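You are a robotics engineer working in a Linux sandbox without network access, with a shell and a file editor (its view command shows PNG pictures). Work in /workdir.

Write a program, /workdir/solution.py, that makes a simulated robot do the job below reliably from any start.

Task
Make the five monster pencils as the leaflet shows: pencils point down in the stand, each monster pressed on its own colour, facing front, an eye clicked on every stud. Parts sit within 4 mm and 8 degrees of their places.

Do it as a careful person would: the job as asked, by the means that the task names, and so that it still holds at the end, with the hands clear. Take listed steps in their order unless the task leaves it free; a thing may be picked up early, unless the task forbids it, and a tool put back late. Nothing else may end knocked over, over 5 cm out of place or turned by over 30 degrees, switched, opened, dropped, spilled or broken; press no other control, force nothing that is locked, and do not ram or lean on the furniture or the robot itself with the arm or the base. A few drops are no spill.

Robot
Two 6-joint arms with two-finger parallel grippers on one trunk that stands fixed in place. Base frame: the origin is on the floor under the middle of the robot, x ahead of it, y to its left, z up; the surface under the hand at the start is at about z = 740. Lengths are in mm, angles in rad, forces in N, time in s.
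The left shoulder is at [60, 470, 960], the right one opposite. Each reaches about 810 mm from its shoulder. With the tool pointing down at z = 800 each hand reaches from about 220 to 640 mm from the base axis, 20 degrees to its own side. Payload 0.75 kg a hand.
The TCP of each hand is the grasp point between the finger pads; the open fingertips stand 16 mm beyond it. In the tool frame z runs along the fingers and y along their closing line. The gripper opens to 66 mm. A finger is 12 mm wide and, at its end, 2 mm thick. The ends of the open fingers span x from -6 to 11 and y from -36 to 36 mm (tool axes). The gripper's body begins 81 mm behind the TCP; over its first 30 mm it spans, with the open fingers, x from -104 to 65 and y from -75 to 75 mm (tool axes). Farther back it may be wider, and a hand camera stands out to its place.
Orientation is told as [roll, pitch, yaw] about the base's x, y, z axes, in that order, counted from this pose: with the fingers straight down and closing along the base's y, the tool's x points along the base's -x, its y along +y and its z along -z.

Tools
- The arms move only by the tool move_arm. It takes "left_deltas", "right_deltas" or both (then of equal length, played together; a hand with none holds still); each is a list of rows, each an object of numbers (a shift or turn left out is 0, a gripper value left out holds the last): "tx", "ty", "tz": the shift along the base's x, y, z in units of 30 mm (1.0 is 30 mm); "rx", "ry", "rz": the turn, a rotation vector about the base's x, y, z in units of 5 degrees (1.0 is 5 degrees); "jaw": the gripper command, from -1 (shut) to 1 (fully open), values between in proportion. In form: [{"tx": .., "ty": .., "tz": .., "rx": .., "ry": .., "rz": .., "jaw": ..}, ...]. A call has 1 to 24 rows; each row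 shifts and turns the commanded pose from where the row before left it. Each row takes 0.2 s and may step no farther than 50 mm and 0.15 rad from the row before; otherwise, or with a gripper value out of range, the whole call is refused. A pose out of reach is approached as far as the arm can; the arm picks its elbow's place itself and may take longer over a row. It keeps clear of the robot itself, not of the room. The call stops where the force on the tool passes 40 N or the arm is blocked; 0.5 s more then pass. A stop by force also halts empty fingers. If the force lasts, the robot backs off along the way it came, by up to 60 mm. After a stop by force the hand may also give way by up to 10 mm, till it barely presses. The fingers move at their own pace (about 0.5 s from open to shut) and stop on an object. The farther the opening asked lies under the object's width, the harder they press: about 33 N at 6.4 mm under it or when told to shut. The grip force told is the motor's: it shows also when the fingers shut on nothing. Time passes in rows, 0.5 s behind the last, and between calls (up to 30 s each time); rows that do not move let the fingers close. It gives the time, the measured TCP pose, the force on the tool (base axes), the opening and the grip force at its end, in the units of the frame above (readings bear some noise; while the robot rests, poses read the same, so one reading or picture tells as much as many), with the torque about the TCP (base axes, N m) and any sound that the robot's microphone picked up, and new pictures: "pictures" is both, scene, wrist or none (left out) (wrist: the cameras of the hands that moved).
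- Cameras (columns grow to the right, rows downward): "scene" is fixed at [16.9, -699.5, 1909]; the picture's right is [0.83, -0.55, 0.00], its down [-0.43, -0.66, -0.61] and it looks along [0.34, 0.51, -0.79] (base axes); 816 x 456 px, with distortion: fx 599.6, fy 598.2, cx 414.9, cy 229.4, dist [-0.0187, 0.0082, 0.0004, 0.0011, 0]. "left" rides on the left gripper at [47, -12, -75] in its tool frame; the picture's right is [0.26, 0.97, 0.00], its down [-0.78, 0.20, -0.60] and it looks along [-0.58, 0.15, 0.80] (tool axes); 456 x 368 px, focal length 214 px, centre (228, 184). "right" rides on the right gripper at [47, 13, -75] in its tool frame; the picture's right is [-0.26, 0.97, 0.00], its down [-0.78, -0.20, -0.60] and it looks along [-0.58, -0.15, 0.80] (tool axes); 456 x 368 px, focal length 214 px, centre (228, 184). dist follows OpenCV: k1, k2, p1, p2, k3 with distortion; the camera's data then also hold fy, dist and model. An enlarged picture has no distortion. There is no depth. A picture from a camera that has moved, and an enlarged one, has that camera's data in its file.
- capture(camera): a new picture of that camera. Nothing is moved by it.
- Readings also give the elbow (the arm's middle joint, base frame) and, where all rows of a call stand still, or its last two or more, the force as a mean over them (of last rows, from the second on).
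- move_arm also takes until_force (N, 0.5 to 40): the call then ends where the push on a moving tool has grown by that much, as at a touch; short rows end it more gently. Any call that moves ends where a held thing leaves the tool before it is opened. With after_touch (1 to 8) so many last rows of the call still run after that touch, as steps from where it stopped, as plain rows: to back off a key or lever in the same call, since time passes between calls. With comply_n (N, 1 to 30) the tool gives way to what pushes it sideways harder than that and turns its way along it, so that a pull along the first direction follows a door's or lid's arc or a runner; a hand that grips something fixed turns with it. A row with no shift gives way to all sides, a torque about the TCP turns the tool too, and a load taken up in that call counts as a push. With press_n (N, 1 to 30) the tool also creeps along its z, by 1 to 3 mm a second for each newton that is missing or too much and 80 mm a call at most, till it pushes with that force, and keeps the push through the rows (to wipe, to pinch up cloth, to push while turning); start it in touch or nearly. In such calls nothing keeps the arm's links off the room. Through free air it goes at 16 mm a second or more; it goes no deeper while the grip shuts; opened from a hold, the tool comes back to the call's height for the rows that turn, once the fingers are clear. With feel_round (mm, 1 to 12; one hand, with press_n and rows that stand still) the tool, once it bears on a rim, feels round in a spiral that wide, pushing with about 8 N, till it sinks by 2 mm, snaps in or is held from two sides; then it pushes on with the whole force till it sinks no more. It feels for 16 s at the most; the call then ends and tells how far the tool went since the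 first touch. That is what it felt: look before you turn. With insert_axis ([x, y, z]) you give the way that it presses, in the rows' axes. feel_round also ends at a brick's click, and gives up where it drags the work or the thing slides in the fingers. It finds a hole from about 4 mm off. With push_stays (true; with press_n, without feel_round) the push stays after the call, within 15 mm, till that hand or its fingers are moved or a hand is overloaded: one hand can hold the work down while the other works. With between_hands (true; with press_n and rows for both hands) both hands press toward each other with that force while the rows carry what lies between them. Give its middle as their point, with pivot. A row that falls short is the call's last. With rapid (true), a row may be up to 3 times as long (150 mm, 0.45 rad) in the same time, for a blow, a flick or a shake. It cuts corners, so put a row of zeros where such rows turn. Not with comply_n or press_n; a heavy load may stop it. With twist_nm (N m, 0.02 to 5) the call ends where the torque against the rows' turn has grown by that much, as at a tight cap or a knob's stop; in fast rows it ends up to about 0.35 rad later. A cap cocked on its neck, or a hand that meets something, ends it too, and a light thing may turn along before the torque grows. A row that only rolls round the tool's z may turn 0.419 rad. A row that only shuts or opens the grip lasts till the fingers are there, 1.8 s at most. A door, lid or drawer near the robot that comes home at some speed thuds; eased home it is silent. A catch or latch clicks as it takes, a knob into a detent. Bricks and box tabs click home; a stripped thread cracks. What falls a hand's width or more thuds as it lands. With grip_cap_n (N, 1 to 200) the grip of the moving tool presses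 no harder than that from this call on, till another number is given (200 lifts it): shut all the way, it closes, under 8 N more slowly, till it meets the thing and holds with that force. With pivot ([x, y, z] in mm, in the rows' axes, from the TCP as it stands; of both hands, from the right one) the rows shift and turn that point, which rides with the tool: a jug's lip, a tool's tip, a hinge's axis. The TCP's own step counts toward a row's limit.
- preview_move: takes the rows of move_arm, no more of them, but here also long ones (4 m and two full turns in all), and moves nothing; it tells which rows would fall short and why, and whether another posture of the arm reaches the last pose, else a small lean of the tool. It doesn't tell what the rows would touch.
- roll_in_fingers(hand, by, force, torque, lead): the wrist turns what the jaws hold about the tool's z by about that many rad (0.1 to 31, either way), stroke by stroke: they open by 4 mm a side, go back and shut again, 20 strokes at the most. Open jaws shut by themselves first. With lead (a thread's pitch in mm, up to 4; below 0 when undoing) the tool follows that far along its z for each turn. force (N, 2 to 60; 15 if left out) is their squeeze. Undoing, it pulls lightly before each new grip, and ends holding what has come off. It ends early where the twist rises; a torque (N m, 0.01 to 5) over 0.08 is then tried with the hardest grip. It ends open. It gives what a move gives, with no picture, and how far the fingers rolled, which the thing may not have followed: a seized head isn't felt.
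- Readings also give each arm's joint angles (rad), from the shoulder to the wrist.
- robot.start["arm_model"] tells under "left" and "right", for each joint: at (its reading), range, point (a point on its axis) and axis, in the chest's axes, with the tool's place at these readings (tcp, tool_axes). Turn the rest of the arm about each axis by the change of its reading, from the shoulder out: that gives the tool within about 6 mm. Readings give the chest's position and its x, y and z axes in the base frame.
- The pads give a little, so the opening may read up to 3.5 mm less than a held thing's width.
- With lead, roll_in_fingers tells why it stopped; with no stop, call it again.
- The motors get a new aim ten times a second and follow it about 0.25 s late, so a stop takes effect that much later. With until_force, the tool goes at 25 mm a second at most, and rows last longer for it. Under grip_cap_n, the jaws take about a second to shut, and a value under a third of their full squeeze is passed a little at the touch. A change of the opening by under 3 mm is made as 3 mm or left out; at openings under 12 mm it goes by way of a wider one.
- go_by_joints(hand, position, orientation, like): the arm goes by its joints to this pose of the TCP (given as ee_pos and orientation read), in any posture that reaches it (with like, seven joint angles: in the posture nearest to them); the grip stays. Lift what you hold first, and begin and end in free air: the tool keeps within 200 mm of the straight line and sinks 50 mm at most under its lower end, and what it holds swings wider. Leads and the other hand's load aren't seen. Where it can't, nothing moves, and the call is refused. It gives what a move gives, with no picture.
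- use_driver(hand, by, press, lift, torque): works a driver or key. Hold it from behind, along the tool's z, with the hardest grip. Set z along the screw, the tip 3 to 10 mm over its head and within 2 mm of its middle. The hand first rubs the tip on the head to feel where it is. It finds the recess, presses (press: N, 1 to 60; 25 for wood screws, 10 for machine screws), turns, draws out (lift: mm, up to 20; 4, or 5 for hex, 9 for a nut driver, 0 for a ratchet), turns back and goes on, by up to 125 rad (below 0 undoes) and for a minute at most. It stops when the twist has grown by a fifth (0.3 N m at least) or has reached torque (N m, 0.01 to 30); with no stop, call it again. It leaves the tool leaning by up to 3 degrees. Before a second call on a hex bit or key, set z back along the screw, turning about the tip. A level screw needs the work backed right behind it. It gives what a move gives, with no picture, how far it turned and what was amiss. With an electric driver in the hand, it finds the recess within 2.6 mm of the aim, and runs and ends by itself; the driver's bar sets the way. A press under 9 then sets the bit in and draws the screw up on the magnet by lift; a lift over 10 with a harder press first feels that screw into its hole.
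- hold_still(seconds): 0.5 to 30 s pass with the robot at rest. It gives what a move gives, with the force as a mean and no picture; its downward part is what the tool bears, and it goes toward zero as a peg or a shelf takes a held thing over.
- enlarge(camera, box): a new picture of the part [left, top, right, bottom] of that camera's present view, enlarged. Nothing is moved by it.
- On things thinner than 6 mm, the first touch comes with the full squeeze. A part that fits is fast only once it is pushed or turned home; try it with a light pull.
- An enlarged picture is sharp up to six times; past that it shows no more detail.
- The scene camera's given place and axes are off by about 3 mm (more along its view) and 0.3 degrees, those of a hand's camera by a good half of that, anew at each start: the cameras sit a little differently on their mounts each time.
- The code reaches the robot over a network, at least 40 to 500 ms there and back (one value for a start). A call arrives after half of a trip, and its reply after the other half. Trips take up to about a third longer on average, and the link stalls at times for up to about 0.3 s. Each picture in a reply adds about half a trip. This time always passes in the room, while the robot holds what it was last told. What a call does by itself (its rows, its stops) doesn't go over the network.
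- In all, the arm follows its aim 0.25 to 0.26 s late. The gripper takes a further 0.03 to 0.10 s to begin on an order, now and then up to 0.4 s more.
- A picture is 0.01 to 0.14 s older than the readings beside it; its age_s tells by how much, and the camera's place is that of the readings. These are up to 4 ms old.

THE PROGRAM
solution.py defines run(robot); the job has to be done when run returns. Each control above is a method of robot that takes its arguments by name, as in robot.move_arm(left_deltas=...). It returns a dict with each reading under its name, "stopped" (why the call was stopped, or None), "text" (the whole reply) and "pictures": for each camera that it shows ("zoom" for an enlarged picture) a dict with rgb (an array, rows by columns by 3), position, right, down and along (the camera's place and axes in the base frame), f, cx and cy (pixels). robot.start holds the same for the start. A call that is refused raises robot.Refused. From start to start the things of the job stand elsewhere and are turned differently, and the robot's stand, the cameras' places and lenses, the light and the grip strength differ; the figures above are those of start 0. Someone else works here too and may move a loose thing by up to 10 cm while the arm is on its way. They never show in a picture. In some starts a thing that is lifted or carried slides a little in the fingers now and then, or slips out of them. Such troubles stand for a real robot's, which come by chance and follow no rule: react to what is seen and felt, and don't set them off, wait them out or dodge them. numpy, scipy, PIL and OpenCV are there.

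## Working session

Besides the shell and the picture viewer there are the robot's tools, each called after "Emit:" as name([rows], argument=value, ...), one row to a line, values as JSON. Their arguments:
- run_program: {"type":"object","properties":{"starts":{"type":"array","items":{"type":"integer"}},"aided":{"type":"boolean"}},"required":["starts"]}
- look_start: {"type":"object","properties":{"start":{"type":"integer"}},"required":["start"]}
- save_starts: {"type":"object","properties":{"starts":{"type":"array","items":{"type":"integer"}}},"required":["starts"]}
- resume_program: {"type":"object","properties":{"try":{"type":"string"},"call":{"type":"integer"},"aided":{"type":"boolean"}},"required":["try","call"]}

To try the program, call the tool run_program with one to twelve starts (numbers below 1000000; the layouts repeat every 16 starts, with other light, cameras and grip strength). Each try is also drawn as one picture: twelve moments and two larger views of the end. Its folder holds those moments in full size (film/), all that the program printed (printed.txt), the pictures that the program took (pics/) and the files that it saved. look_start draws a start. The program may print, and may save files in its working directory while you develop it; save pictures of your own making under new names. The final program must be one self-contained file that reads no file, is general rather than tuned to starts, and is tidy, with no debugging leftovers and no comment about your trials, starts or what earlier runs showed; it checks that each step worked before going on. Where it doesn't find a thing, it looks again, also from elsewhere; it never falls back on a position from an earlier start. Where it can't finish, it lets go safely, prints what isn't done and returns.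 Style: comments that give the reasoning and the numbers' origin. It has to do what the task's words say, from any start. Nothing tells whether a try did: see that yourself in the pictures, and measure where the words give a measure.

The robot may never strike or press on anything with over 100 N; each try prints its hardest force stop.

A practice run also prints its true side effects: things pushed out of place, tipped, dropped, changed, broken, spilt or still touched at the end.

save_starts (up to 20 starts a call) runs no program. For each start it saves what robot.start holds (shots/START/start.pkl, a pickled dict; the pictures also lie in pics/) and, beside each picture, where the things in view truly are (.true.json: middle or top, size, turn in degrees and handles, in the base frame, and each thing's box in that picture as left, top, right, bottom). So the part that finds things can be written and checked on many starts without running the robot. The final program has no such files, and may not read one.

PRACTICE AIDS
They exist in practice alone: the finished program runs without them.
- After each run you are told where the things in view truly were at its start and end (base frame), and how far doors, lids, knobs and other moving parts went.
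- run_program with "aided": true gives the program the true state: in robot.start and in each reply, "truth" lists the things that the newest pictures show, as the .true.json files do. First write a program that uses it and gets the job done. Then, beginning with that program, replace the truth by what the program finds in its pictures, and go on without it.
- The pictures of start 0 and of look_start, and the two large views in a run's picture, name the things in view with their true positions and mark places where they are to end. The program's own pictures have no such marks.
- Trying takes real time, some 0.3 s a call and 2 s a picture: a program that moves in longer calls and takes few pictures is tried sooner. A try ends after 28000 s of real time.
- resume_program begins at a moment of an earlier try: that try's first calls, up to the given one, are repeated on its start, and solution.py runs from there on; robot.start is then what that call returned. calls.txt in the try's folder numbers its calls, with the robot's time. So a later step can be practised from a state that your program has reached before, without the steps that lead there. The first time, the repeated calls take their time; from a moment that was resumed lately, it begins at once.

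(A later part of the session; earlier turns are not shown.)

```bash
cd /workdir && cat src/a_geo.py src/b_arm.py | cut -c1-200
```

```text
"""Make the five monster pencils: pencils into the stand, monsters onto them, eyes onto the studs.

Lengths are in mm, angles in rad unless a name or comment says degrees, all in the base frame.
"""
import itertools
from collections import defaultdict
from typing import NamedTuple

import cv2
import numpy as np
from scipy.sparse import coo_matrix
from scipy.sparse.csgraph import connected_components
from scipy.spatial.transform import Rotation
import pickle, time, os  #dev
np.set_printoptions(suppress=True, precision=1, linewidth=200)  #dev
OUT = open(os.environ.get('LOGF', 'o.txt'), 'w', buffering=1)  #dev
def log(*a): print(*[round(float(x), 2) if isinstance(x, (float, np.floating)) else x for x in a], file=OUT)  #dev

# ---------------------------------------------------------------- geometry

UP = np.array([0., 0., 1.])
DOWNWARD = np.diag([-1., 1., -1.])      # the tool's axes where its orientation reads [0, 0, 0]
norm = np.linalg.norm


class Trouble(Exception):
    """A step could not be done as planned; the message says what was seen."""


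class Missing(Trouble):
    """A thing is not where it was last seen."""


class Unseen(Trouble):
    """No camera can be brought to face a thing."""


def ramp(x, zero, one):
    return np.clip((x - zero) / (one - zero), 0, 1)


def unit(v):
    return v / norm(v, axis=-1, keepdims=True)


def turn(axis, angle):
    """Rotation about base axis 0, 1 or 2; an array of angles gives an array of matrices."""
    i, j = (axis + 1) % 3, (axis + 2) % 3
    R = np.zeros(np.shape(angle) + (3, 3))
    R[..., axis, axis] = 1
    R[..., i, i] = R[..., j, j] = np.cos(angle)
    R[..., j, i] = np.sin(angle)
    R[..., i, j] = -np.sin(angle)
    return R


def rotation(vector):
    return Rotation.from_rotvec(vector).as_matrix()


def turn_between(R0, R1):
    """Rotation vector, in base axes, that takes R0 to R1."""
    return Rotation.from_matrix(R1 @ np.swapaxes(R0, -1, -2)).as_rotvec()


def tool(azimuth, tilt, roll=0):
    """Tool axes, from degrees: the fingers lean `tilt` from straight down toward `azimuth`.

    With roll 0 they close level and the hand's camera is on the underside.
    """
    a, t, r = (np.radians(x) for x in (azimuth, tilt, roll))
    return turn(2, a) @ turn(1, -t) @ DOWNWARD @ turn(2, r)


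def heading(v):
    return np.arctan2(v[..., 1], v[..., 0])


def wrap(angle):
    return (angle + np.pi) % (2 * np.pi) - np.pi


def combinations(*values):
    """Every combination of the given values, as one flat array for each argument."""
    return [g.ravel() for g in np.meshgrid(*values, indexing='ij')]


def solid(centre, half=(0, 0, 0), radius=0., axes=np.eye(3)):
    """A box of the given half sizes, grown by `radius`: so also a ball or a rod."""
    return np.r_[centre, half, radius, axes.ravel()]


def rod(a, b, radius):
    z = unit(b - a)
    x = unit(np.cross(z, [0.36, 0.48, 0.8]))
    return solid((a + b) / 2, (0, 0, norm(b - a) / 2), radius, np.stack([x, np.cross(z, x), z], 1))


def distance(points, solids):
    """How far each point is from the nearest of the solids; below zero inside one."""
    best = np.full(points.shape[:-1], np.inf)
    for s in solids:
        beyond = np.abs((points - s[:3]) @ s[7:].reshape(3, 3)) - s[3:6]
        d = np.sqrt((np.maximum(beyond, 0) ** 2).sum(-1)) + np.minimum(beyond.max(-1), 0) - s[6]
        best = np.minimum(best, d)
    return best


# ---------------------------------------------------------------- the arms

# Link lengths and joint ranges are those of robot.start["arm_model"], less its idle third joint.
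# The wrist's pitch is kept above 0.25 and the elbow above 0.6: where two axes line up, or the
# arm is straight, rows fall short.
UPPER_ARM = np.array([59.55, 0., 300.])
FOREARM, HAND = 300., 199.7
LOWEST = np.array([-3.0, -1.75, 0.6, -2.98, 0.25, -2.98])
HIGHEST = np.array([3.0, 1.17, 2.95, 2.98, 2.1, 2.98])
# Measured on the joints: how far an aim has to reverse before the joint follows (friction),
# how far a joint hangs under its aim, and how far it gives for each N mm of load.
PLAY = np.array([5, 34, 12, 7, 7, 7]) * 1e-3
SAG = np.array([0, 16, 5, 0, 2, 0]) * 1e-3
GIVE = np.array([4, 5, 1.5, 17, 3.5, 40]) * 1e-6
OPEN = 66.
PARKED = np.array([0.25, -0.5, 2.1, 0., 1.3, 0.2])      # drawn back, high over its own side


def hand_balls(side, gap):
    """Balls (x, y, z, radius in tool axes) that fill the hand at an opening.

    A finger is a wedge, 12 wide and 2.5 thick at its end and 58 by 20 at its root. Behind the
    fingers come their rail, the motor, the camera on one side and its counterweight on the other.
    """
    balls = []
    for z, across, finger in itertools.product((14.8, 11, 6, 0, -9, -21, -36, -54), (-1, 0, 1), (-1, 1)):
        back = 17 - z
        radius = 1.25 + 0.128 * back
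        balls.append((2.5 - 0.035 * back + across * (5.7 + 0.33 * back - radius),
                      finger * (gap / 2 + 1.25 + 0.238 * back), z, radius))
    balls += [(x, y, -84, 13) for x in (-6, 18) for y in np.linspace(-63, 63, 8)]
    balls += [(-3, 0, z, 40) for z in (-125, -160, -200)]
    balls += [(53, 15 * side, -81, 17), (38, 12 * side, -95, 16), (-82, 0, -105, 30), (-50, 0, -120, 22)]
    return np.array(balls, float)


def way_out(R):
    """The way off a part: in the plane between the pads, half way between upward and backward."""
    return unit(UP - R[2, 1] * R[:, 1] - R[:, 2])


class Grip(NamedTuple):
    """A part's origin and axes in the tool's axes; or arrays of them, for many grips."""
    at: np.ndarray
    axes: np.ndarray

    def pose(self, place, axes):
        """The tool's pose when the part has this one."""
        R = axes @ np.swapaxes(self.axes, -1, -2)
        return place - (R @ self.at[..., None])[..., 0], R

    def only(self, index):
        return Grip(self.at[index], self.axes[index])


class Arm:
    """One arm: its kinematics, what it must keep clear of, and its moves.

    `q` are the true joint angles (the readings plus the calibrated offsets). The tool
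    move_arm takes shifts of a commanded pose; `aim` is that pose, kept as joint readings.
    """

    def __init__(self, rig, name):
        self.rig, self.name = rig, name
        self.side = 1 if name == 'right' else -1
        self.shoulder = np.array([60., -470. * self.side, 960.])
        self.offset = np.zeros(6)
        self.slack = np.zeros(6)        # which end of its play each joint lies at
        self.held = self.origin = None      # the part in the hand and where it lay
        self.grip = self.imprint = None     # how it sits there and how it looked when gripped
        self.balance = np.ones(3)       # the camera's white balance
        self.reading = None
        start = rig.robot.start
        self.read(start)
        self.aim = self.reading.copy()
        p, R = self.pose()
        camera = (start.get('pictures') or {}).get(name) or rig.robot.capture(camera=name)['pictures'][name]  #dev
        #final camera = start['pictures'][name]
        axes = Rotation.from_matrix(np.stack([camera[k] for k in ('right', 'down', 'along')], 1)).as_matrix()
        self.mount = self.told_mount = R.T @ (camera['position'] - p), R.T @ axes
        self.lens = camera['f'], np.array([camera['cx'], camera['cy']]), np.array(camera['rgb'].shape[1::-1])

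    # -- kinematics

    def chain(self, q):
        """Elbow, wrist, TCP and tool axes for one set of joint angles or an array of them."""
        waist = turn(2, self.side * q[..., 0])
        elbow = self.shoulder + waist @ turn(1, q[..., 1]) @ UPPER_ARM
        forearm = waist @ turn(1, q[..., 1] + q[..., 2])
        wrist = elbow + FOREARM * forearm[..., 2]
        R = forearm @ turn(2, self.side * q[..., 3]) @ turn(1, q[..., 4]) @ turn(2, self.side * q[..., 5])
        return elbow, wrist, wrist + HAND * R[..., 2], R

    def joints(self, p, R):
        """Joint angles for tool poses, elbow up and wrist pitched forward; NaN out of reach."""
        w = p - HAND * R[..., 2] - self.shoulder
        upper, crank = norm(UPPER_ARM), np.arctan2(UPPER_ARM[0], UPPER_ARM[2])
        bend = np.arccos(np.clip(((w * w).sum(-1) - upper ** 2 - FOREARM ** 2) / (2 * upper * FOREARM), -1, 1))
        lean = (np.arctan2(norm(w[..., :2], axis=-1), w[..., 2])
                - np.arctan2(FOREARM * np.sin(bend), upper + FOREARM * np.cos(bend)))
        M = np.swapaxes(turn(2, heading(w)) @ turn(1, lean + bend), -1, -2) @ R
        q = np.stack([self.side * heading(w), lean - crank, bend + crank,
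                      self.side * np.arctan2(M[..., 1, 2], M[..., 0, 2]), np.arccos(np.clip(M[..., 2, 2], -1, 1)),
                      self.side * np.arctan2(M[..., 2, 1], -M[..., 2, 0])], -1)
        return np.where(((q > LOWEST) & (q < HIGHEST)).all(-1, keepdims=True), q, np.nan)

    def jacobian(self, q, point=np.zeros(3)):
        """Shift of a point of the tool (three rows) and its turn (three more) for each joint."""
        _, _, p, R = self.chain(np.r_[[q], q + 1e-5 * np.eye(6)])
        p = p + R @ point
        return np.c_[p[1:] - p[0], turn_between(R[0], R[1:])].T / 1e-5

    @staticmethod
    def strain(q):
        """Zero well within the joints' ranges, one at an end of one, infinite out of reach."""
        margin = np.minimum(q - LOWEST, HIGHEST - q)
        return np.nan_to_num((np.maximum(1 - margin / 0.35, 0) ** 2).sum(-1), nan=np.inf)

    @property
    def q(self):
        return self.reading + self.offset

    def pose(self):
        return self.chain(self.q)[2:]

    def where(self, point):
        p, R = self.pose()
        return p + R @ point

    def local(self, point):
        p, R = self.pose()
        return R.T @ (point - p)

    def read(self, reply):
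        """Take over a reply. The joint readings are coarse (1.5 mrad), so the told pose refines them."""
        q = np.delete(reply[self.name + '_joint angles'], 2)
        _, _, p, R = self.chain(q)
        told = Rotation.from_euler('xyz', reply[self.name + '_orientation']).as_matrix() @ DOWNWARD
        weight = 1 / np.repeat([0.12, 1e-3, 6e-4], [3, 3, 6])
        miss = np.r_[reply[self.name + '_ee_pos'] - p, turn_between(R, told), np.zeros(6)]
        q = q + np.linalg.lstsq(np.r_[self.jacobian(q), np.eye(6)] * weight[:, None], miss * weight, rcond=None)[0]
        if self.reading is not None:    # a joint that creeps toward its aim uses up its slack
            self.slack = np.clip(self.slack - (q - self.reading), -PLAY / 2, PLAY / 2)
        self.reading = q
        self.gap = reply[self.name + '_finger_gap']
        self.force = np.array(reply.get(self.name + '_mean force', reply[self.name + '_force']))
        if self.held:
            self.held.move(self.where(self.grip.at), self.pose()[1] @ self.grip.axes)

    def hold(self, part):
        """Note that the part, where it now is, rides with the tool."""
        self.held, self.grip = part, Grip(self.local(part.place), self.pose()[1].T @ part.axes)
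        part.known = False

    def lose(self):
        """Note that the hand is empty; gives what it held."""
        part, self.held, self.grip = self.held, None, None
        return part

    # -- keeping clear

    def solids(self, q=None):
        """This arm as an obstacle for the other one."""
        elbow, wrist, p, R = self.chain(self.q if q is None else q)
        half = self.gap / 2
        return ([rod(self.shoulder, elbow, 55), rod(elbow, wrist, 48), rod(wrist, p - 125 * R[:, 2], 42),
                 solid(p + R @ [6, 0, -84], (24, 75, 12), 0, R),
                 solid(p + R @ [0, 0, -50], (24, half + 22, 22), 3, R),
                 solid(p + R @ [2, 0, -18], (15, half + 12, 12), 2, R),
                 solid(p + R @ [2, 0, 5], (9, half + 5, 11), 1, R)]
                + [solid(p + R @ b[:3], radius=b[3]) for b in hand_balls(self.side, 0)[-4:]])

    def balls(self):
        """Balls that fill the hand as it now is, and then its load."""
        balls = hand_balls(self.side, self.gap)
        if self.held:
            load = self.held.balls()
            balls = np.r_[balls, np.c_[self.grip.at + load[:, :3] @ self.grip.axes.T, load[:, 3]]]
        return balls

    def clearance(self, q, solids, gap=None):
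        """Least distance of hand, forearm and load from the solids; -inf for a pose out of reach.

        With a gap, it is that of the hand alone at this opening.
        """
        q = np.atleast_2d(q)
        clear = np.full(len(q), -np.inf)
        reached = ~np.isnan(q[:, 0])
        elbow, wrist, p, R = self.chain(q[reached])
        balls = self.balls() if gap is None else hand_balls(self.side, gap)
        forearm = elbow[:, None] + np.linspace(0, 0.85, 6)[:, None] * (wrist - elbow)[:, None]
        points = np.concatenate([p[:, None] + balls[:, :3] @ np.swapaxes(R, 1, 2), forearm], 1)
        clear[reached] = (distance(points, solids) - np.r_[balls[:, 3], np.full(6, 45)]).min(1, initial=np.inf)
        return clear

    def obstacles(self, without=()):
        return self.rig.world.solids((self.held, *without)) + self.rig.other(self).solids()

    def between(self, q0, q1, step):
        """Joint angles from q0 (left out) to q1, so close that no part of the hand moves over `step`."""
        lever = np.array([650, 650, 480, 220, 220, 130])
        n = int(max(norm((q1 - q0) * lever) / step, np.abs(q1 - q0).sum() / 0.145)) + 1   # a row turns 0.15 at most
        return q0 + (q1 - q0) * np.arange(1, n + 1)[:, None] / n

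    def route(self, goal, solids):
        """Corners of a clear way in joint space: straight, or by random poses above the two ends."""
        ends = np.array([self.q, goal])
        at_ends = self.clearance(ends, solids)
        tcp = self.chain(ends)[2]

        def clear(q0, q1, strict):
            # 22 mm covers the arm's lag and sag; next to an end the room there has to do
            way = self.between(q0, q1, 14)
            from_ends = norm(self.chain(way)[2][:, None] - tcp, axis=2)
            wanted = np.minimum((at_ends - 3 + 0.25 * strict * from_ends).min(1), 12 + 10 * strict)
            return (self.clearance(way, solids) > wanted).all()

        if clear(*ends, 1):
            return [goal]
        rng = np.random.default_rng(self.rig.calls)
        trees = [[[ends[0]]], [[ends[1]]]]
        for attempt in range(900):
            k, strict, wild = attempt % 2, ramp(attempt, 700, 60), rng.random()
            branch = trees[k][rng.integers(len(trees[k]))] if attempt % 6 > 1 and attempt > 30 else trees[k][0]
            _, _, p, R = self.chain(branch[-1])
            via = self.joints(p + rng.uniform([-120, -60, 0], [30, 60, 140]) * [wild, wild, 1],
                              rotation(rng.normal(0, 0.15 * wild, 3)) @ R)
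            if np.isnan(via[0]) or attempt % 5 == 4:
                via = branch[-1] + rng.uniform(0.1, 0.7, 6) * (PARKED - branch[-1])
            if not clear(branch[-1], via, strict):
                continue
            trees[k].append(branch + [via])
            for far in trees[1 - k][:1] + trees[1 - k][1:][-3:]:
                if clear(via, far[-1], strict):
                    corners = trees[k][-1] + far[::-1]
                    if attempt > 60: log('  route attempts', attempt)  #dev
                    return (corners[::-1] if k else corners)[1:]
        raise Trouble('no clear way for the %s arm' % self.name)

    # -- moving

    def send(self, aims, hold=0, jaw=None, **options):
        """Play joint aims as rows, then `hold` still rows. Gives the last reply."""
        _, _, p, R = self.chain(np.array([self.aim, *aims]))
        rows = []
        if len(aims):
            steps = np.c_[np.diff(p, axis=0) / 30, np.degrees(turn_between(R[:-1], R[1:])) / 5]
            rows = [dict(zip(('tx', 'ty', 'tz', 'rx', 'ry', 'rz'), step)) for step in steps.tolist()]
        rows += [{'tx': 0.} for _ in range(hold)]
        if jaw is not None:
            rows[0]['jaw'] = float(np.clip(2 * jaw / OPEN - 1, -1, 1))
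        for first in range(0, len(rows), 24):
            reply = self.rig.call('move_arm', **{self.name + '_deltas': rows[first:first + 24]}, **options)
            if reply['stopped']:        # the robot then takes the measured pose as the commanded one
                self.aim, self.slack = self.reading.copy(), np.zeros(6)
                raise Trouble('the %s arm was stopped: %s' % (self.name, reply['stopped']))
        if len(aims):
            self.aim = aims[-1].copy()
        return reply

    def follow(self, way, step, anew=False, **options):
        """Go through true joint angles. Each aim leads its joint by half the play, so none lags.

        A short move keeps the sag that the arm has now; a long one (`anew`) starts from the usual.
        """
        hang = -SAG if anew else self.aim - self.reading - self.slack
        slack, last, aims = self.slack, self.q, [self.aim]
        for q, size in zip(way, np.broadcast_to(step, len(way))):
            slack, last = np.clip(slack + 6 * (q - last), -PLAY / 2, PLAY / 2), q
            aims += list(self.between(aims[-1], q - self.offset + hang + slack, min(size, 28)))
        reply = self.send(aims[1:], **options)
        self.slack = slack
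        return reply

    def travel(self, goal, without=(), **options):
        """Go to joint angles by a clear way, slowly where things are near."""
        if np.isnan(goal).any():
            raise Trouble('the %s arm cannot reach its goal' % self.name)
        solids = self.obstacles(without)
        corners = [self.q] + self.route(goal, solids)
        way = np.concatenate([self.between(a, b, 24) for a, b in zip(corners, corners[1:])])
        room = self.clearance(way, solids)
        log('  travel', self.name, self.chain(goal)[2], len(corners) - 2, 'room', room.min())  #dev
        self.follow(way, np.clip(0.6 * room, 8, 28), anew=True, **options)
        if np.abs(self.aim - self.reading).max() > 0.07: log('   lag', (self.aim - self.reading) * 1000, self.reading * 10)  #dev
        (_, _, p, R), (_, _, aimed, turned) = self.chain(self.reading), self.chain(self.aim)
        if norm(aimed - p) > 40 or norm(turn_between(R, turned)) > 0.17:     # twice the most lag: a row fell short
            self.aim, self.slack = self.reading - SAG, np.zeros(6)
            raise Trouble('the %s arm did not get where it was sent' % self.name)

    def straight(self, p, R):
        """Joint angles along a straight line of the tool, about every 5 mm."""
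        p0, R0 = self.pose()
        swing = turn_between(R0, R)
        share = np.linspace(0, 1, int(max(norm(p - p0) / 5, norm(swing) / 0.03)) + 2)[1:, None]
        return self.joints(p0 + share * (p - p0), rotation(share * swing) @ R0)

    def slide(self, p, R=None, step=10, **options):
        """Move the tool straight to a pose, `step` mm a row."""
        way = self.straight(p, self.pose()[1] if R is None else R)
        if np.isnan(way).any() or np.abs(np.diff(np.r_[[self.q], way], axis=0)).max() > 0.4:
            raise Trouble('the %s arm cannot go straight there' % self.name)
        stride = max(1, int(step / 8))
        return self.follow(way[::-stride][::-1], 1.6 * step, **options)

    def retreat(self, shift):
        """Move the tool straight by so much, or as far as it reaches."""
        p, R = self.pose()
        way = self.straight(p + shift, R)
        way = way[np.logical_and.accumulate(np.abs(np.diff(np.r_[[self.q], way], axis=0)).max(1) < 0.2)]
        self.follow(way, 13, hold=1)

    def nudge(self, point, target, R, within, sink=0.):
        """One correction of a point of the tool toward a target, by the readings.

        A joint that has to reverse first crosses its play, which is uncertain; so this uses the
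        set of joints that promises the least miss, in units of `within`, that doubt counted in.
        With `sink`, the shoulder lowers the aim by so much while the others keep the line.
        """
        J, within = self.jacobian(self.q, point), np.array(within)
        miss = np.r_[target - self.where(point), turn_between(self.pose()[1], R)]
        used, drive = np.array(list(itertools.product((0., 1.), repeat=6))), np.zeros(6)
        if sink:
            drive[1] = sink / -J[2, 1]
            used, miss, within[2] = used[used[:, 1] == 0], miss - J @ drive, np.inf
            drive[1] += 0.8 * (np.sign(sink) * PLAY[1] / 2 - self.slack[1])
        J, miss = J / within[:, None], miss / within
        Js = J * used[:, None]
        moves = np.linalg.solve(np.swapaxes(Js, 1, 2) @ Js + 100 * np.eye(6), (miss @ Js)[..., None])[..., 0]
        cross = (np.sign(moves) * PLAY / 2 - self.slack) * used
        doubt = norm(J, axis=0) * (0.12 * np.abs(cross) + 0.15 * np.abs(moves))
        best = np.argmin(((moves @ J.T - miss) ** 2 + doubt ** 2).sum(1))
        change, before, slack = drive + moves[best] + 0.7 * cross[best], self.reading, self.slack
        reply = self.send(self.between(self.aim, self.aim + change, 20), hold=1)
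        went = self.reading - before
        self.slack = np.where((np.abs(went) > 2e-3) & (went * change > 0), np.sign(change) * PLAY / 2,
                              np.clip(slack + change - went, -PLAY / 2, PLAY / 2))
        return reply

    def settle(self, point, target, R, within, tries):
        """Correct till the miss (three shifts, three turns) is within bounds, or the tries are used up."""
        for attempt in range(tries + 1):
            miss = np.r_[target - self.where(point), turn_between(self.pose()[1], R)]
            if (np.abs(miss) < within).all() or attempt == tries:
                log('   settle', self.name, attempt, miss[:3], np.degrees(miss[3:]))  #dev
                return
            self.nudge(point, target, R, within)

    def drift(self, point):
        """How the tool turns for each mm that a point of it sinks while the wrist's joints rest."""
        J = self.jacobian(self.q, point)
        return J[3:, :3] @ np.linalg.solve(J[:3, :3], -UP)

    def give(self, point):
        """How far the shoulder gives for each newton that pushes a point of the tool upward."""
        return GIVE[1] * -self.jacobian(self.q, point)[2, 1]

    def lag(self, point):
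        """The shoulder's lag behind its aim, as a push downward at a point of the tool; friction is in it."""
        return (self.aim - self.reading)[1] / self.give(point)

    def relax(self, point, friction):
        """Aim at where the arm is, so that it pushes no more and stays when it lets go.

        `friction` is the lag at which the arm sank through free air.
        """
        self.slack, hang = np.array([0, PLAY[1] / 6, 0, 0, 0, 0]), -SAG
        hang[1] = friction * self.give(point) - PLAY[1] / 3
        self.send(self.between(self.aim, self.reading + hang, 20), hold=1)

    def draw(self, point, way, far):
        """Raise a point of the tool by `far` along a line, keeping to it by the readings.

        A part that has clicked is never pulled: it would bring its pencil along.
        """
        start, R = self.where(point), self.pose()[1]
        for _ in range(int(far / 6) + 4):
            risen = self.where(point)[2] - start[2]
            if risen > far or self.held and self.rig.clicked():
                break
            self.nudge(point, start + way * (risen + 5) / way[2], R, (0.6, 0.6, 1, 0.012, 0.012, 0.03), -6)
            log('    draw', self.where(point) - start - way * (self.where(point)[2] - start[2]) / way[2], self.where(point)[2] - start[2], np.degrees(turn_between(R, self.pose()[1])), self.force)  #de

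    def fingers(self, gap, **options):
        return self.send([], hold=4, jaw=gap, **options)

    def park(self):
        if norm(self.q - PARKED) > 0.2:
            self.travel(PARKED)

    # -- its camera

    def view(self, picture, reading=None):
        _, _, p, R = self.chain(self.q if reading is None else reading + self.offset)
        view = View(picture, p + R @ self.mount[0], R @ self.mount[1], self.balance)
        balls = hand_balls(self.side, self.gap)[:48]
        for finger in balls[0::2], balls[1::2]:
            skin = finger[:, None, :3] + (finger[:, None, 3:] + 1) * np.r_[np.eye(3), -np.eye(3)]
            outline = np.clip(view.project(p + skin.reshape(-1, 3) @ R.T), -9999, 9999)
            cv2.fillConvexPoly(view.open, cv2.convexHull(outline.astype(np.int32)), 0)
        return view

    def picture(self):
        """The whole picture, taken at rest."""
        return self.send([], hold=1, pictures='wrist')['pictures'][self.name]

    def pixel(self, point):
        """Where the camera shows a point of the tool, and how many pixels a mm is there (more off its axis)."""
        seen = (point - self.mount[0]) @ self.mount[1]
        (f, middle, _), deep = self.lens, np.maximum(seen[..., 2], 1)
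        return f * seen[..., :2] / deep[..., None] + middle, f * norm(seen, axis=-1) / deep ** 2

    def outlook(self, points):
        """How many mm round points of the tool the camera shows, past the fingers and the load."""
        at, large = self.pixel(points)
        balls = self.balls() if self.held else hand_balls(self.side, OPEN)
        balls = balls[balls[:, 2] > -60]
        sight, to_ball = points - self.mount[0], balls[:, :3] - self.mount[0]
        apart = np.arccos(unit(sight) @ unit(to_ball).T) - balls[:, 3] / norm(to_ball, axis=1)
        return np.minimum(np.minimum(at, self.lens[2] - at).min(1) / large, apart.min(1) * norm(sight, axis=1))

    def enlarged(self, point, half):
        """An enlarged picture of all within `half` mm of a point of the tool."""
        (at, large), size = self.pixel(point), self.lens[2]
        if (at < 0).any() or (at > size).any():
            raise Trouble('the %s camera does not face the thing' % self.name)
        scale = np.clip(2 * half * large / size[1], 1 / 6, 1)      # six times enlarged is as sharp as it gets
        corner = np.clip(at - size * scale / 2, 0, size * (1 - scale))
        box = np.r_[corner, corner + size * scale].round().astype(int).tolist()
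        return self.rig.call('enlarge', camera=self.name, box=box)['pictures']['zoom']

    def zoom(self, point, half):
        picture = self.enlarged(self.local(point), half)
        view, (_, _, p, R) = self.view(picture), self.chain(self.reading)
        view.place += picture['position'] - p - R @ self.told_mount[0]      # the arm creeps on after a move
        self.rig.kept(view)  #dev
        return view


class View:
    """A picture with the calibrated place and axes (right, down, along) of its camera.

    `open` marks what the hand's own fingers leave free.
    """

    def __init__(self, picture, place, axes, balance):
        self.rgb = np.minimum(picture['rgb'] * balance, 255).astype(np.uint8)
        self.place, self.axes, self.open = place, axes, np.ones(self.rgb.shape[:2], np.uint8)
        self.f, self.middle = picture['f'], np.array([picture['cx'], picture['cy']])

    def project(self, points):
        seen = (points - self.place) @ self.axes
        return self.f * seen[..., :2] / np.maximum(seen[..., 2:], 1e-3) + self.middle

    def rays(self, pixels):
        flat = (np.asarray(pixels) - self.middle) / self.f
        return unit(np.concatenate([flat, np.ones_like(flat[..., :1])], -1) @ self.axes.T)

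    def sample(self, points, image=None):
        """The picture (or one made from it) at a 2D array of points; zero outside it."""
        at = np.clip(self.project(points) - 0.5, -9, 9999).astype(np.float32)
        return cv2.remap(self.rgb if image is None else image, at[..., 0], at[..., 1], cv2.INTER_LINEAR)


class Rig:
    """The robot's two arms and the world that they work in."""

    def __init__(self, robot, world):
        self.robot, self.world, self.calls, self.heard = robot, world, 0, ''
        self.grips = []         # those used in the present attempt, each with its arm
        self.failed = []        # such a list for each attempt at the present step that went wrong
        self.truth, self.nviews, self.tag = robot.start.get('truth'), 0, ''  #dev
        self.arms = Arm(self, 'left'), Arm(self, 'right')

    def other(self, arm):
        return self.arms[arm is self.arms[0]]

    @property
    def failures(self):
        return len(self.failed)

    def clicked(self):
        """Whether a snap was heard since a part was last gripped."""
        return 'snap' in self.heard

    def whim(self, shape):
        """Random costs that grow over three failures, so that the next attempt looks from elsewhere."""
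        return self.failures % 4 * np.random.default_rng(self.calls).random(shape)

    def call(self, name, **arguments):
        try:
            reply = getattr(self.robot, name)(**arguments)
        except self.robot.Refused as refusal:
            raise Trouble('the robot refused: %s' % refusal) from refusal
        self.calls += 1
        self.heard += ''.join(line for line in reply['text'].splitlines() if line.startswith('heard'))
        self.time = reply.get('time', getattr(self, 'time', 0))  #dev
        self.truth = reply.get('truth', self.truth)  #dev
        for line in reply['text'].split('\n'):  #dev
            if not line.startswith(('time', 'left_', 'right_', 'left: ', 'right: ', 'chest', 'taken', 'stops so', 'left joints', 'right joints')) and 'times; it' not in line: log('    >>', self.calls,
        if 'left_joint angles' in reply:
            for arm in self.arms:
                arm.read(reply)
        return reply

    def kept(self, view):  #dev
        self.nviews += 1; view.n = self.nviews; view.truth = self.truth; view.tag = self.tag; view.hands = [(a.pose(), a.gap) for a in self.arms]  #dev
        with open('views.pkl', 'ab') as f: pickle.dump({**view.__dict__, 'call': self.calls}, f)  #dev
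        return view  #dev
```

Emit:
run_program(starts=[230,239], aided=true)

```text
start 230: the program ran to its end; ended at 4758 s after 2196 calls; force stops 0; side effects: none; picture: runs/044_start230/film.png
truly, at the start (base frame, mm): class pencil middle [457.0, 447.0, 767.0], turned -90.0 degrees; class pencil middle [457.0, 333.0, 767.0], turned -90.0 degrees; class pencil middle [457.0, 485.0, 767.0], turned -90.0 degrees; class pencil middle [457.0, 409.0, 767.0], turned -90.0 degrees; class pencil middle [457.0, 371.0, 767.0], turned -90.0 degrees; knitted monster middle [480.0, -142.0, 792.0], turned -81.0 degrees; snap-on eye middle [382.0, -20.0, 758.0], turned -65.0 degrees; knitted monster middle [565.0, -105.0, 792.0], turned -90.0 degrees; snap-on eye middle [371.0, -70.0, 758.0], turned 173.0 degrees; snap-on eye middle [382.0, -123.0, 758.0], turned -126.0 degrees; knitted monster middle [480.0, -217.0, 792.0], turned -93.0 degrees; snap-on eye middle [382.0, -176.0, 758.0], turned -97.0 degrees; snap-on eye middle [327.0, -45.0, 758.0], turned -126.0 degrees; knitted monster middle [565.0, -255.0, 792.0], turned -104.0 degrees; snap-on eye middle [327.0, -99.0, 758.0], turned -50.0 degrees; knitted monster middle [565.0, -180.0, 792.0], turned -85.0 degrees
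truly, at the end (base frame, mm): class pencil middle [477.0, 248.0, 842.0], turned -120.0 degrees; class pencil middle [477.0, 190.0, 842.0], turned -120.0 degrees; class pencil middle [473.0, 123.0, 842.0], turned -54.0 degrees; class pencil middle [471.0, 56.0, 842.0], turned -90.0 degrees; class pencil middle [477.0, -15.0, 842.0], turned -110.0 degrees; knitted monster middle [480.0, 242.0, 929.0], turned -89.0 degrees; snap-on eye middle [480.0, 188.0, 961.0], turned -87.0 degrees; knitted monster middle [480.0, 196.0, 929.0], turned -89.0 degrees; snap-on eye middle [461.0, 60.0, 960.0], turned -90.0 degrees; snap-on eye middle [468.0, 119.0, 961.0], turned -84.0 degrees; knitted monster middle [470.0, 128.0, 929.0], turned -89.0 degrees; snap-on eye middle [467.0, 141.0, 960.0], turned -85.0 degrees; snap-on eye middle [480.0, 239.0, 960.0], turned -90.0 degrees; knitted monster middle [465.0, 58.0, 929.0], turned -90.0 degrees; snap-on eye middle [479.0, 209.0, 960.0], turned -86.0 degrees; knitted monster middle [480.0, -20.0, 929.0], turned -87.0 degrees
Trouble: the purple monster has slid in the fingers
Trouble: the blue monster has slid in the fingers
Trouble: the blue monster has slid in the fingers
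Trouble: the eye has slid in the fingers
Trouble: the eye has slid in the fingers

start 239: the program ran to its end; ended at 4509 s after 2031 calls; force stops 0; side effects: none; picture: runs/044_start239/film.png
truly, at the start (base frame, mm): class pencil middle [407.0, 447.0, 767.0], turned -90.0 degrees; class pencil middle [407.0, 333.0, 767.0], turned -90.0 degrees; class pencil middle [407.0, 485.0, 767.0], turned -90.0 degrees; class pencil middle [407.0, 409.0, 767.0], turned -90.0 degrees; class pencil middle [407.0, 371.0, 767.0], turned -90.0 degrees; knitted monster middle [430.0, -142.0, 792.0], turned -81.0 degrees; snap-on eye middle [332.0, -20.0, 758.0], turned -65.0 degrees; knitted monster middle [515.0, -105.0, 792.0], turned -90.0 degrees; snap-on eye middle [332.0, -72.0, 758.0], turned -107.0 degrees; snap-on eye middle [332.0, -123.0, 758.0], turned -126.0 degrees; knitted monster middle [430.0, -217.0, 792.0], turned -93.0 degrees; snap-on eye middle [332.0, -176.0, 758.0], turned -97.0 degrees; snap-on eye middle [277.0, -45.0, 758.0], turned -126.0 degrees; knitted monster middle [515.0, -255.0, 792.0], turned -104.0 degrees; snap-on eye middle [287.0, -96.0, 758.0], turned 123.0 degrees; knitted monster middle [515.0, -180.0, 792.0], turned -85.0 degrees
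truly, at the end (base frame, mm): class pencil middle [426.0, 247.0, 842.0], turned -60.0 degrees; class pencil middle [428.0, 184.0, 842.0], turned -90.0 degrees; class pencil middle [420.0, 117.0, 842.0], turned -90.0 degrees; class pencil middle [427.0, 55.0, 842.0], turned -90.0 degrees; class pencil middle [427.0, -11.0, 842.0], turned -90.0 degrees; knitted monster middle [429.0, 241.0, 929.0], turned -90.0 degrees; snap-on eye middle [429.0, 238.0, 960.0], turned -89.0 degrees; knitted monster middle [434.0, 181.0, 929.0], turned -92.0 degrees; snap-on eye middle [436.0, 191.0, 961.0], turned -91.0 degrees; snap-on eye middle [409.0, 102.0, 960.0], turned -94.0 degrees; knitted monster middle [413.0, 114.0, 929.0], turned -93.0 degrees; snap-on eye middle [435.0, 59.0, 960.0], turned -92.0 degrees; snap-on eye middle [435.0, 170.0, 960.0], turned -94.0 degrees; knitted monster middle [434.0, 58.0, 929.0], turned -91.0 degrees; snap-on eye middle [410.0, 124.0, 961.0], turned -91.0 degrees; knitted monster middle [433.0, -8.0, 929.0], turned -90.0 degrees
Trouble: the green monster does not click onto its pencil
Trouble: the thing at [437. 190. 928.] is not as expected
```

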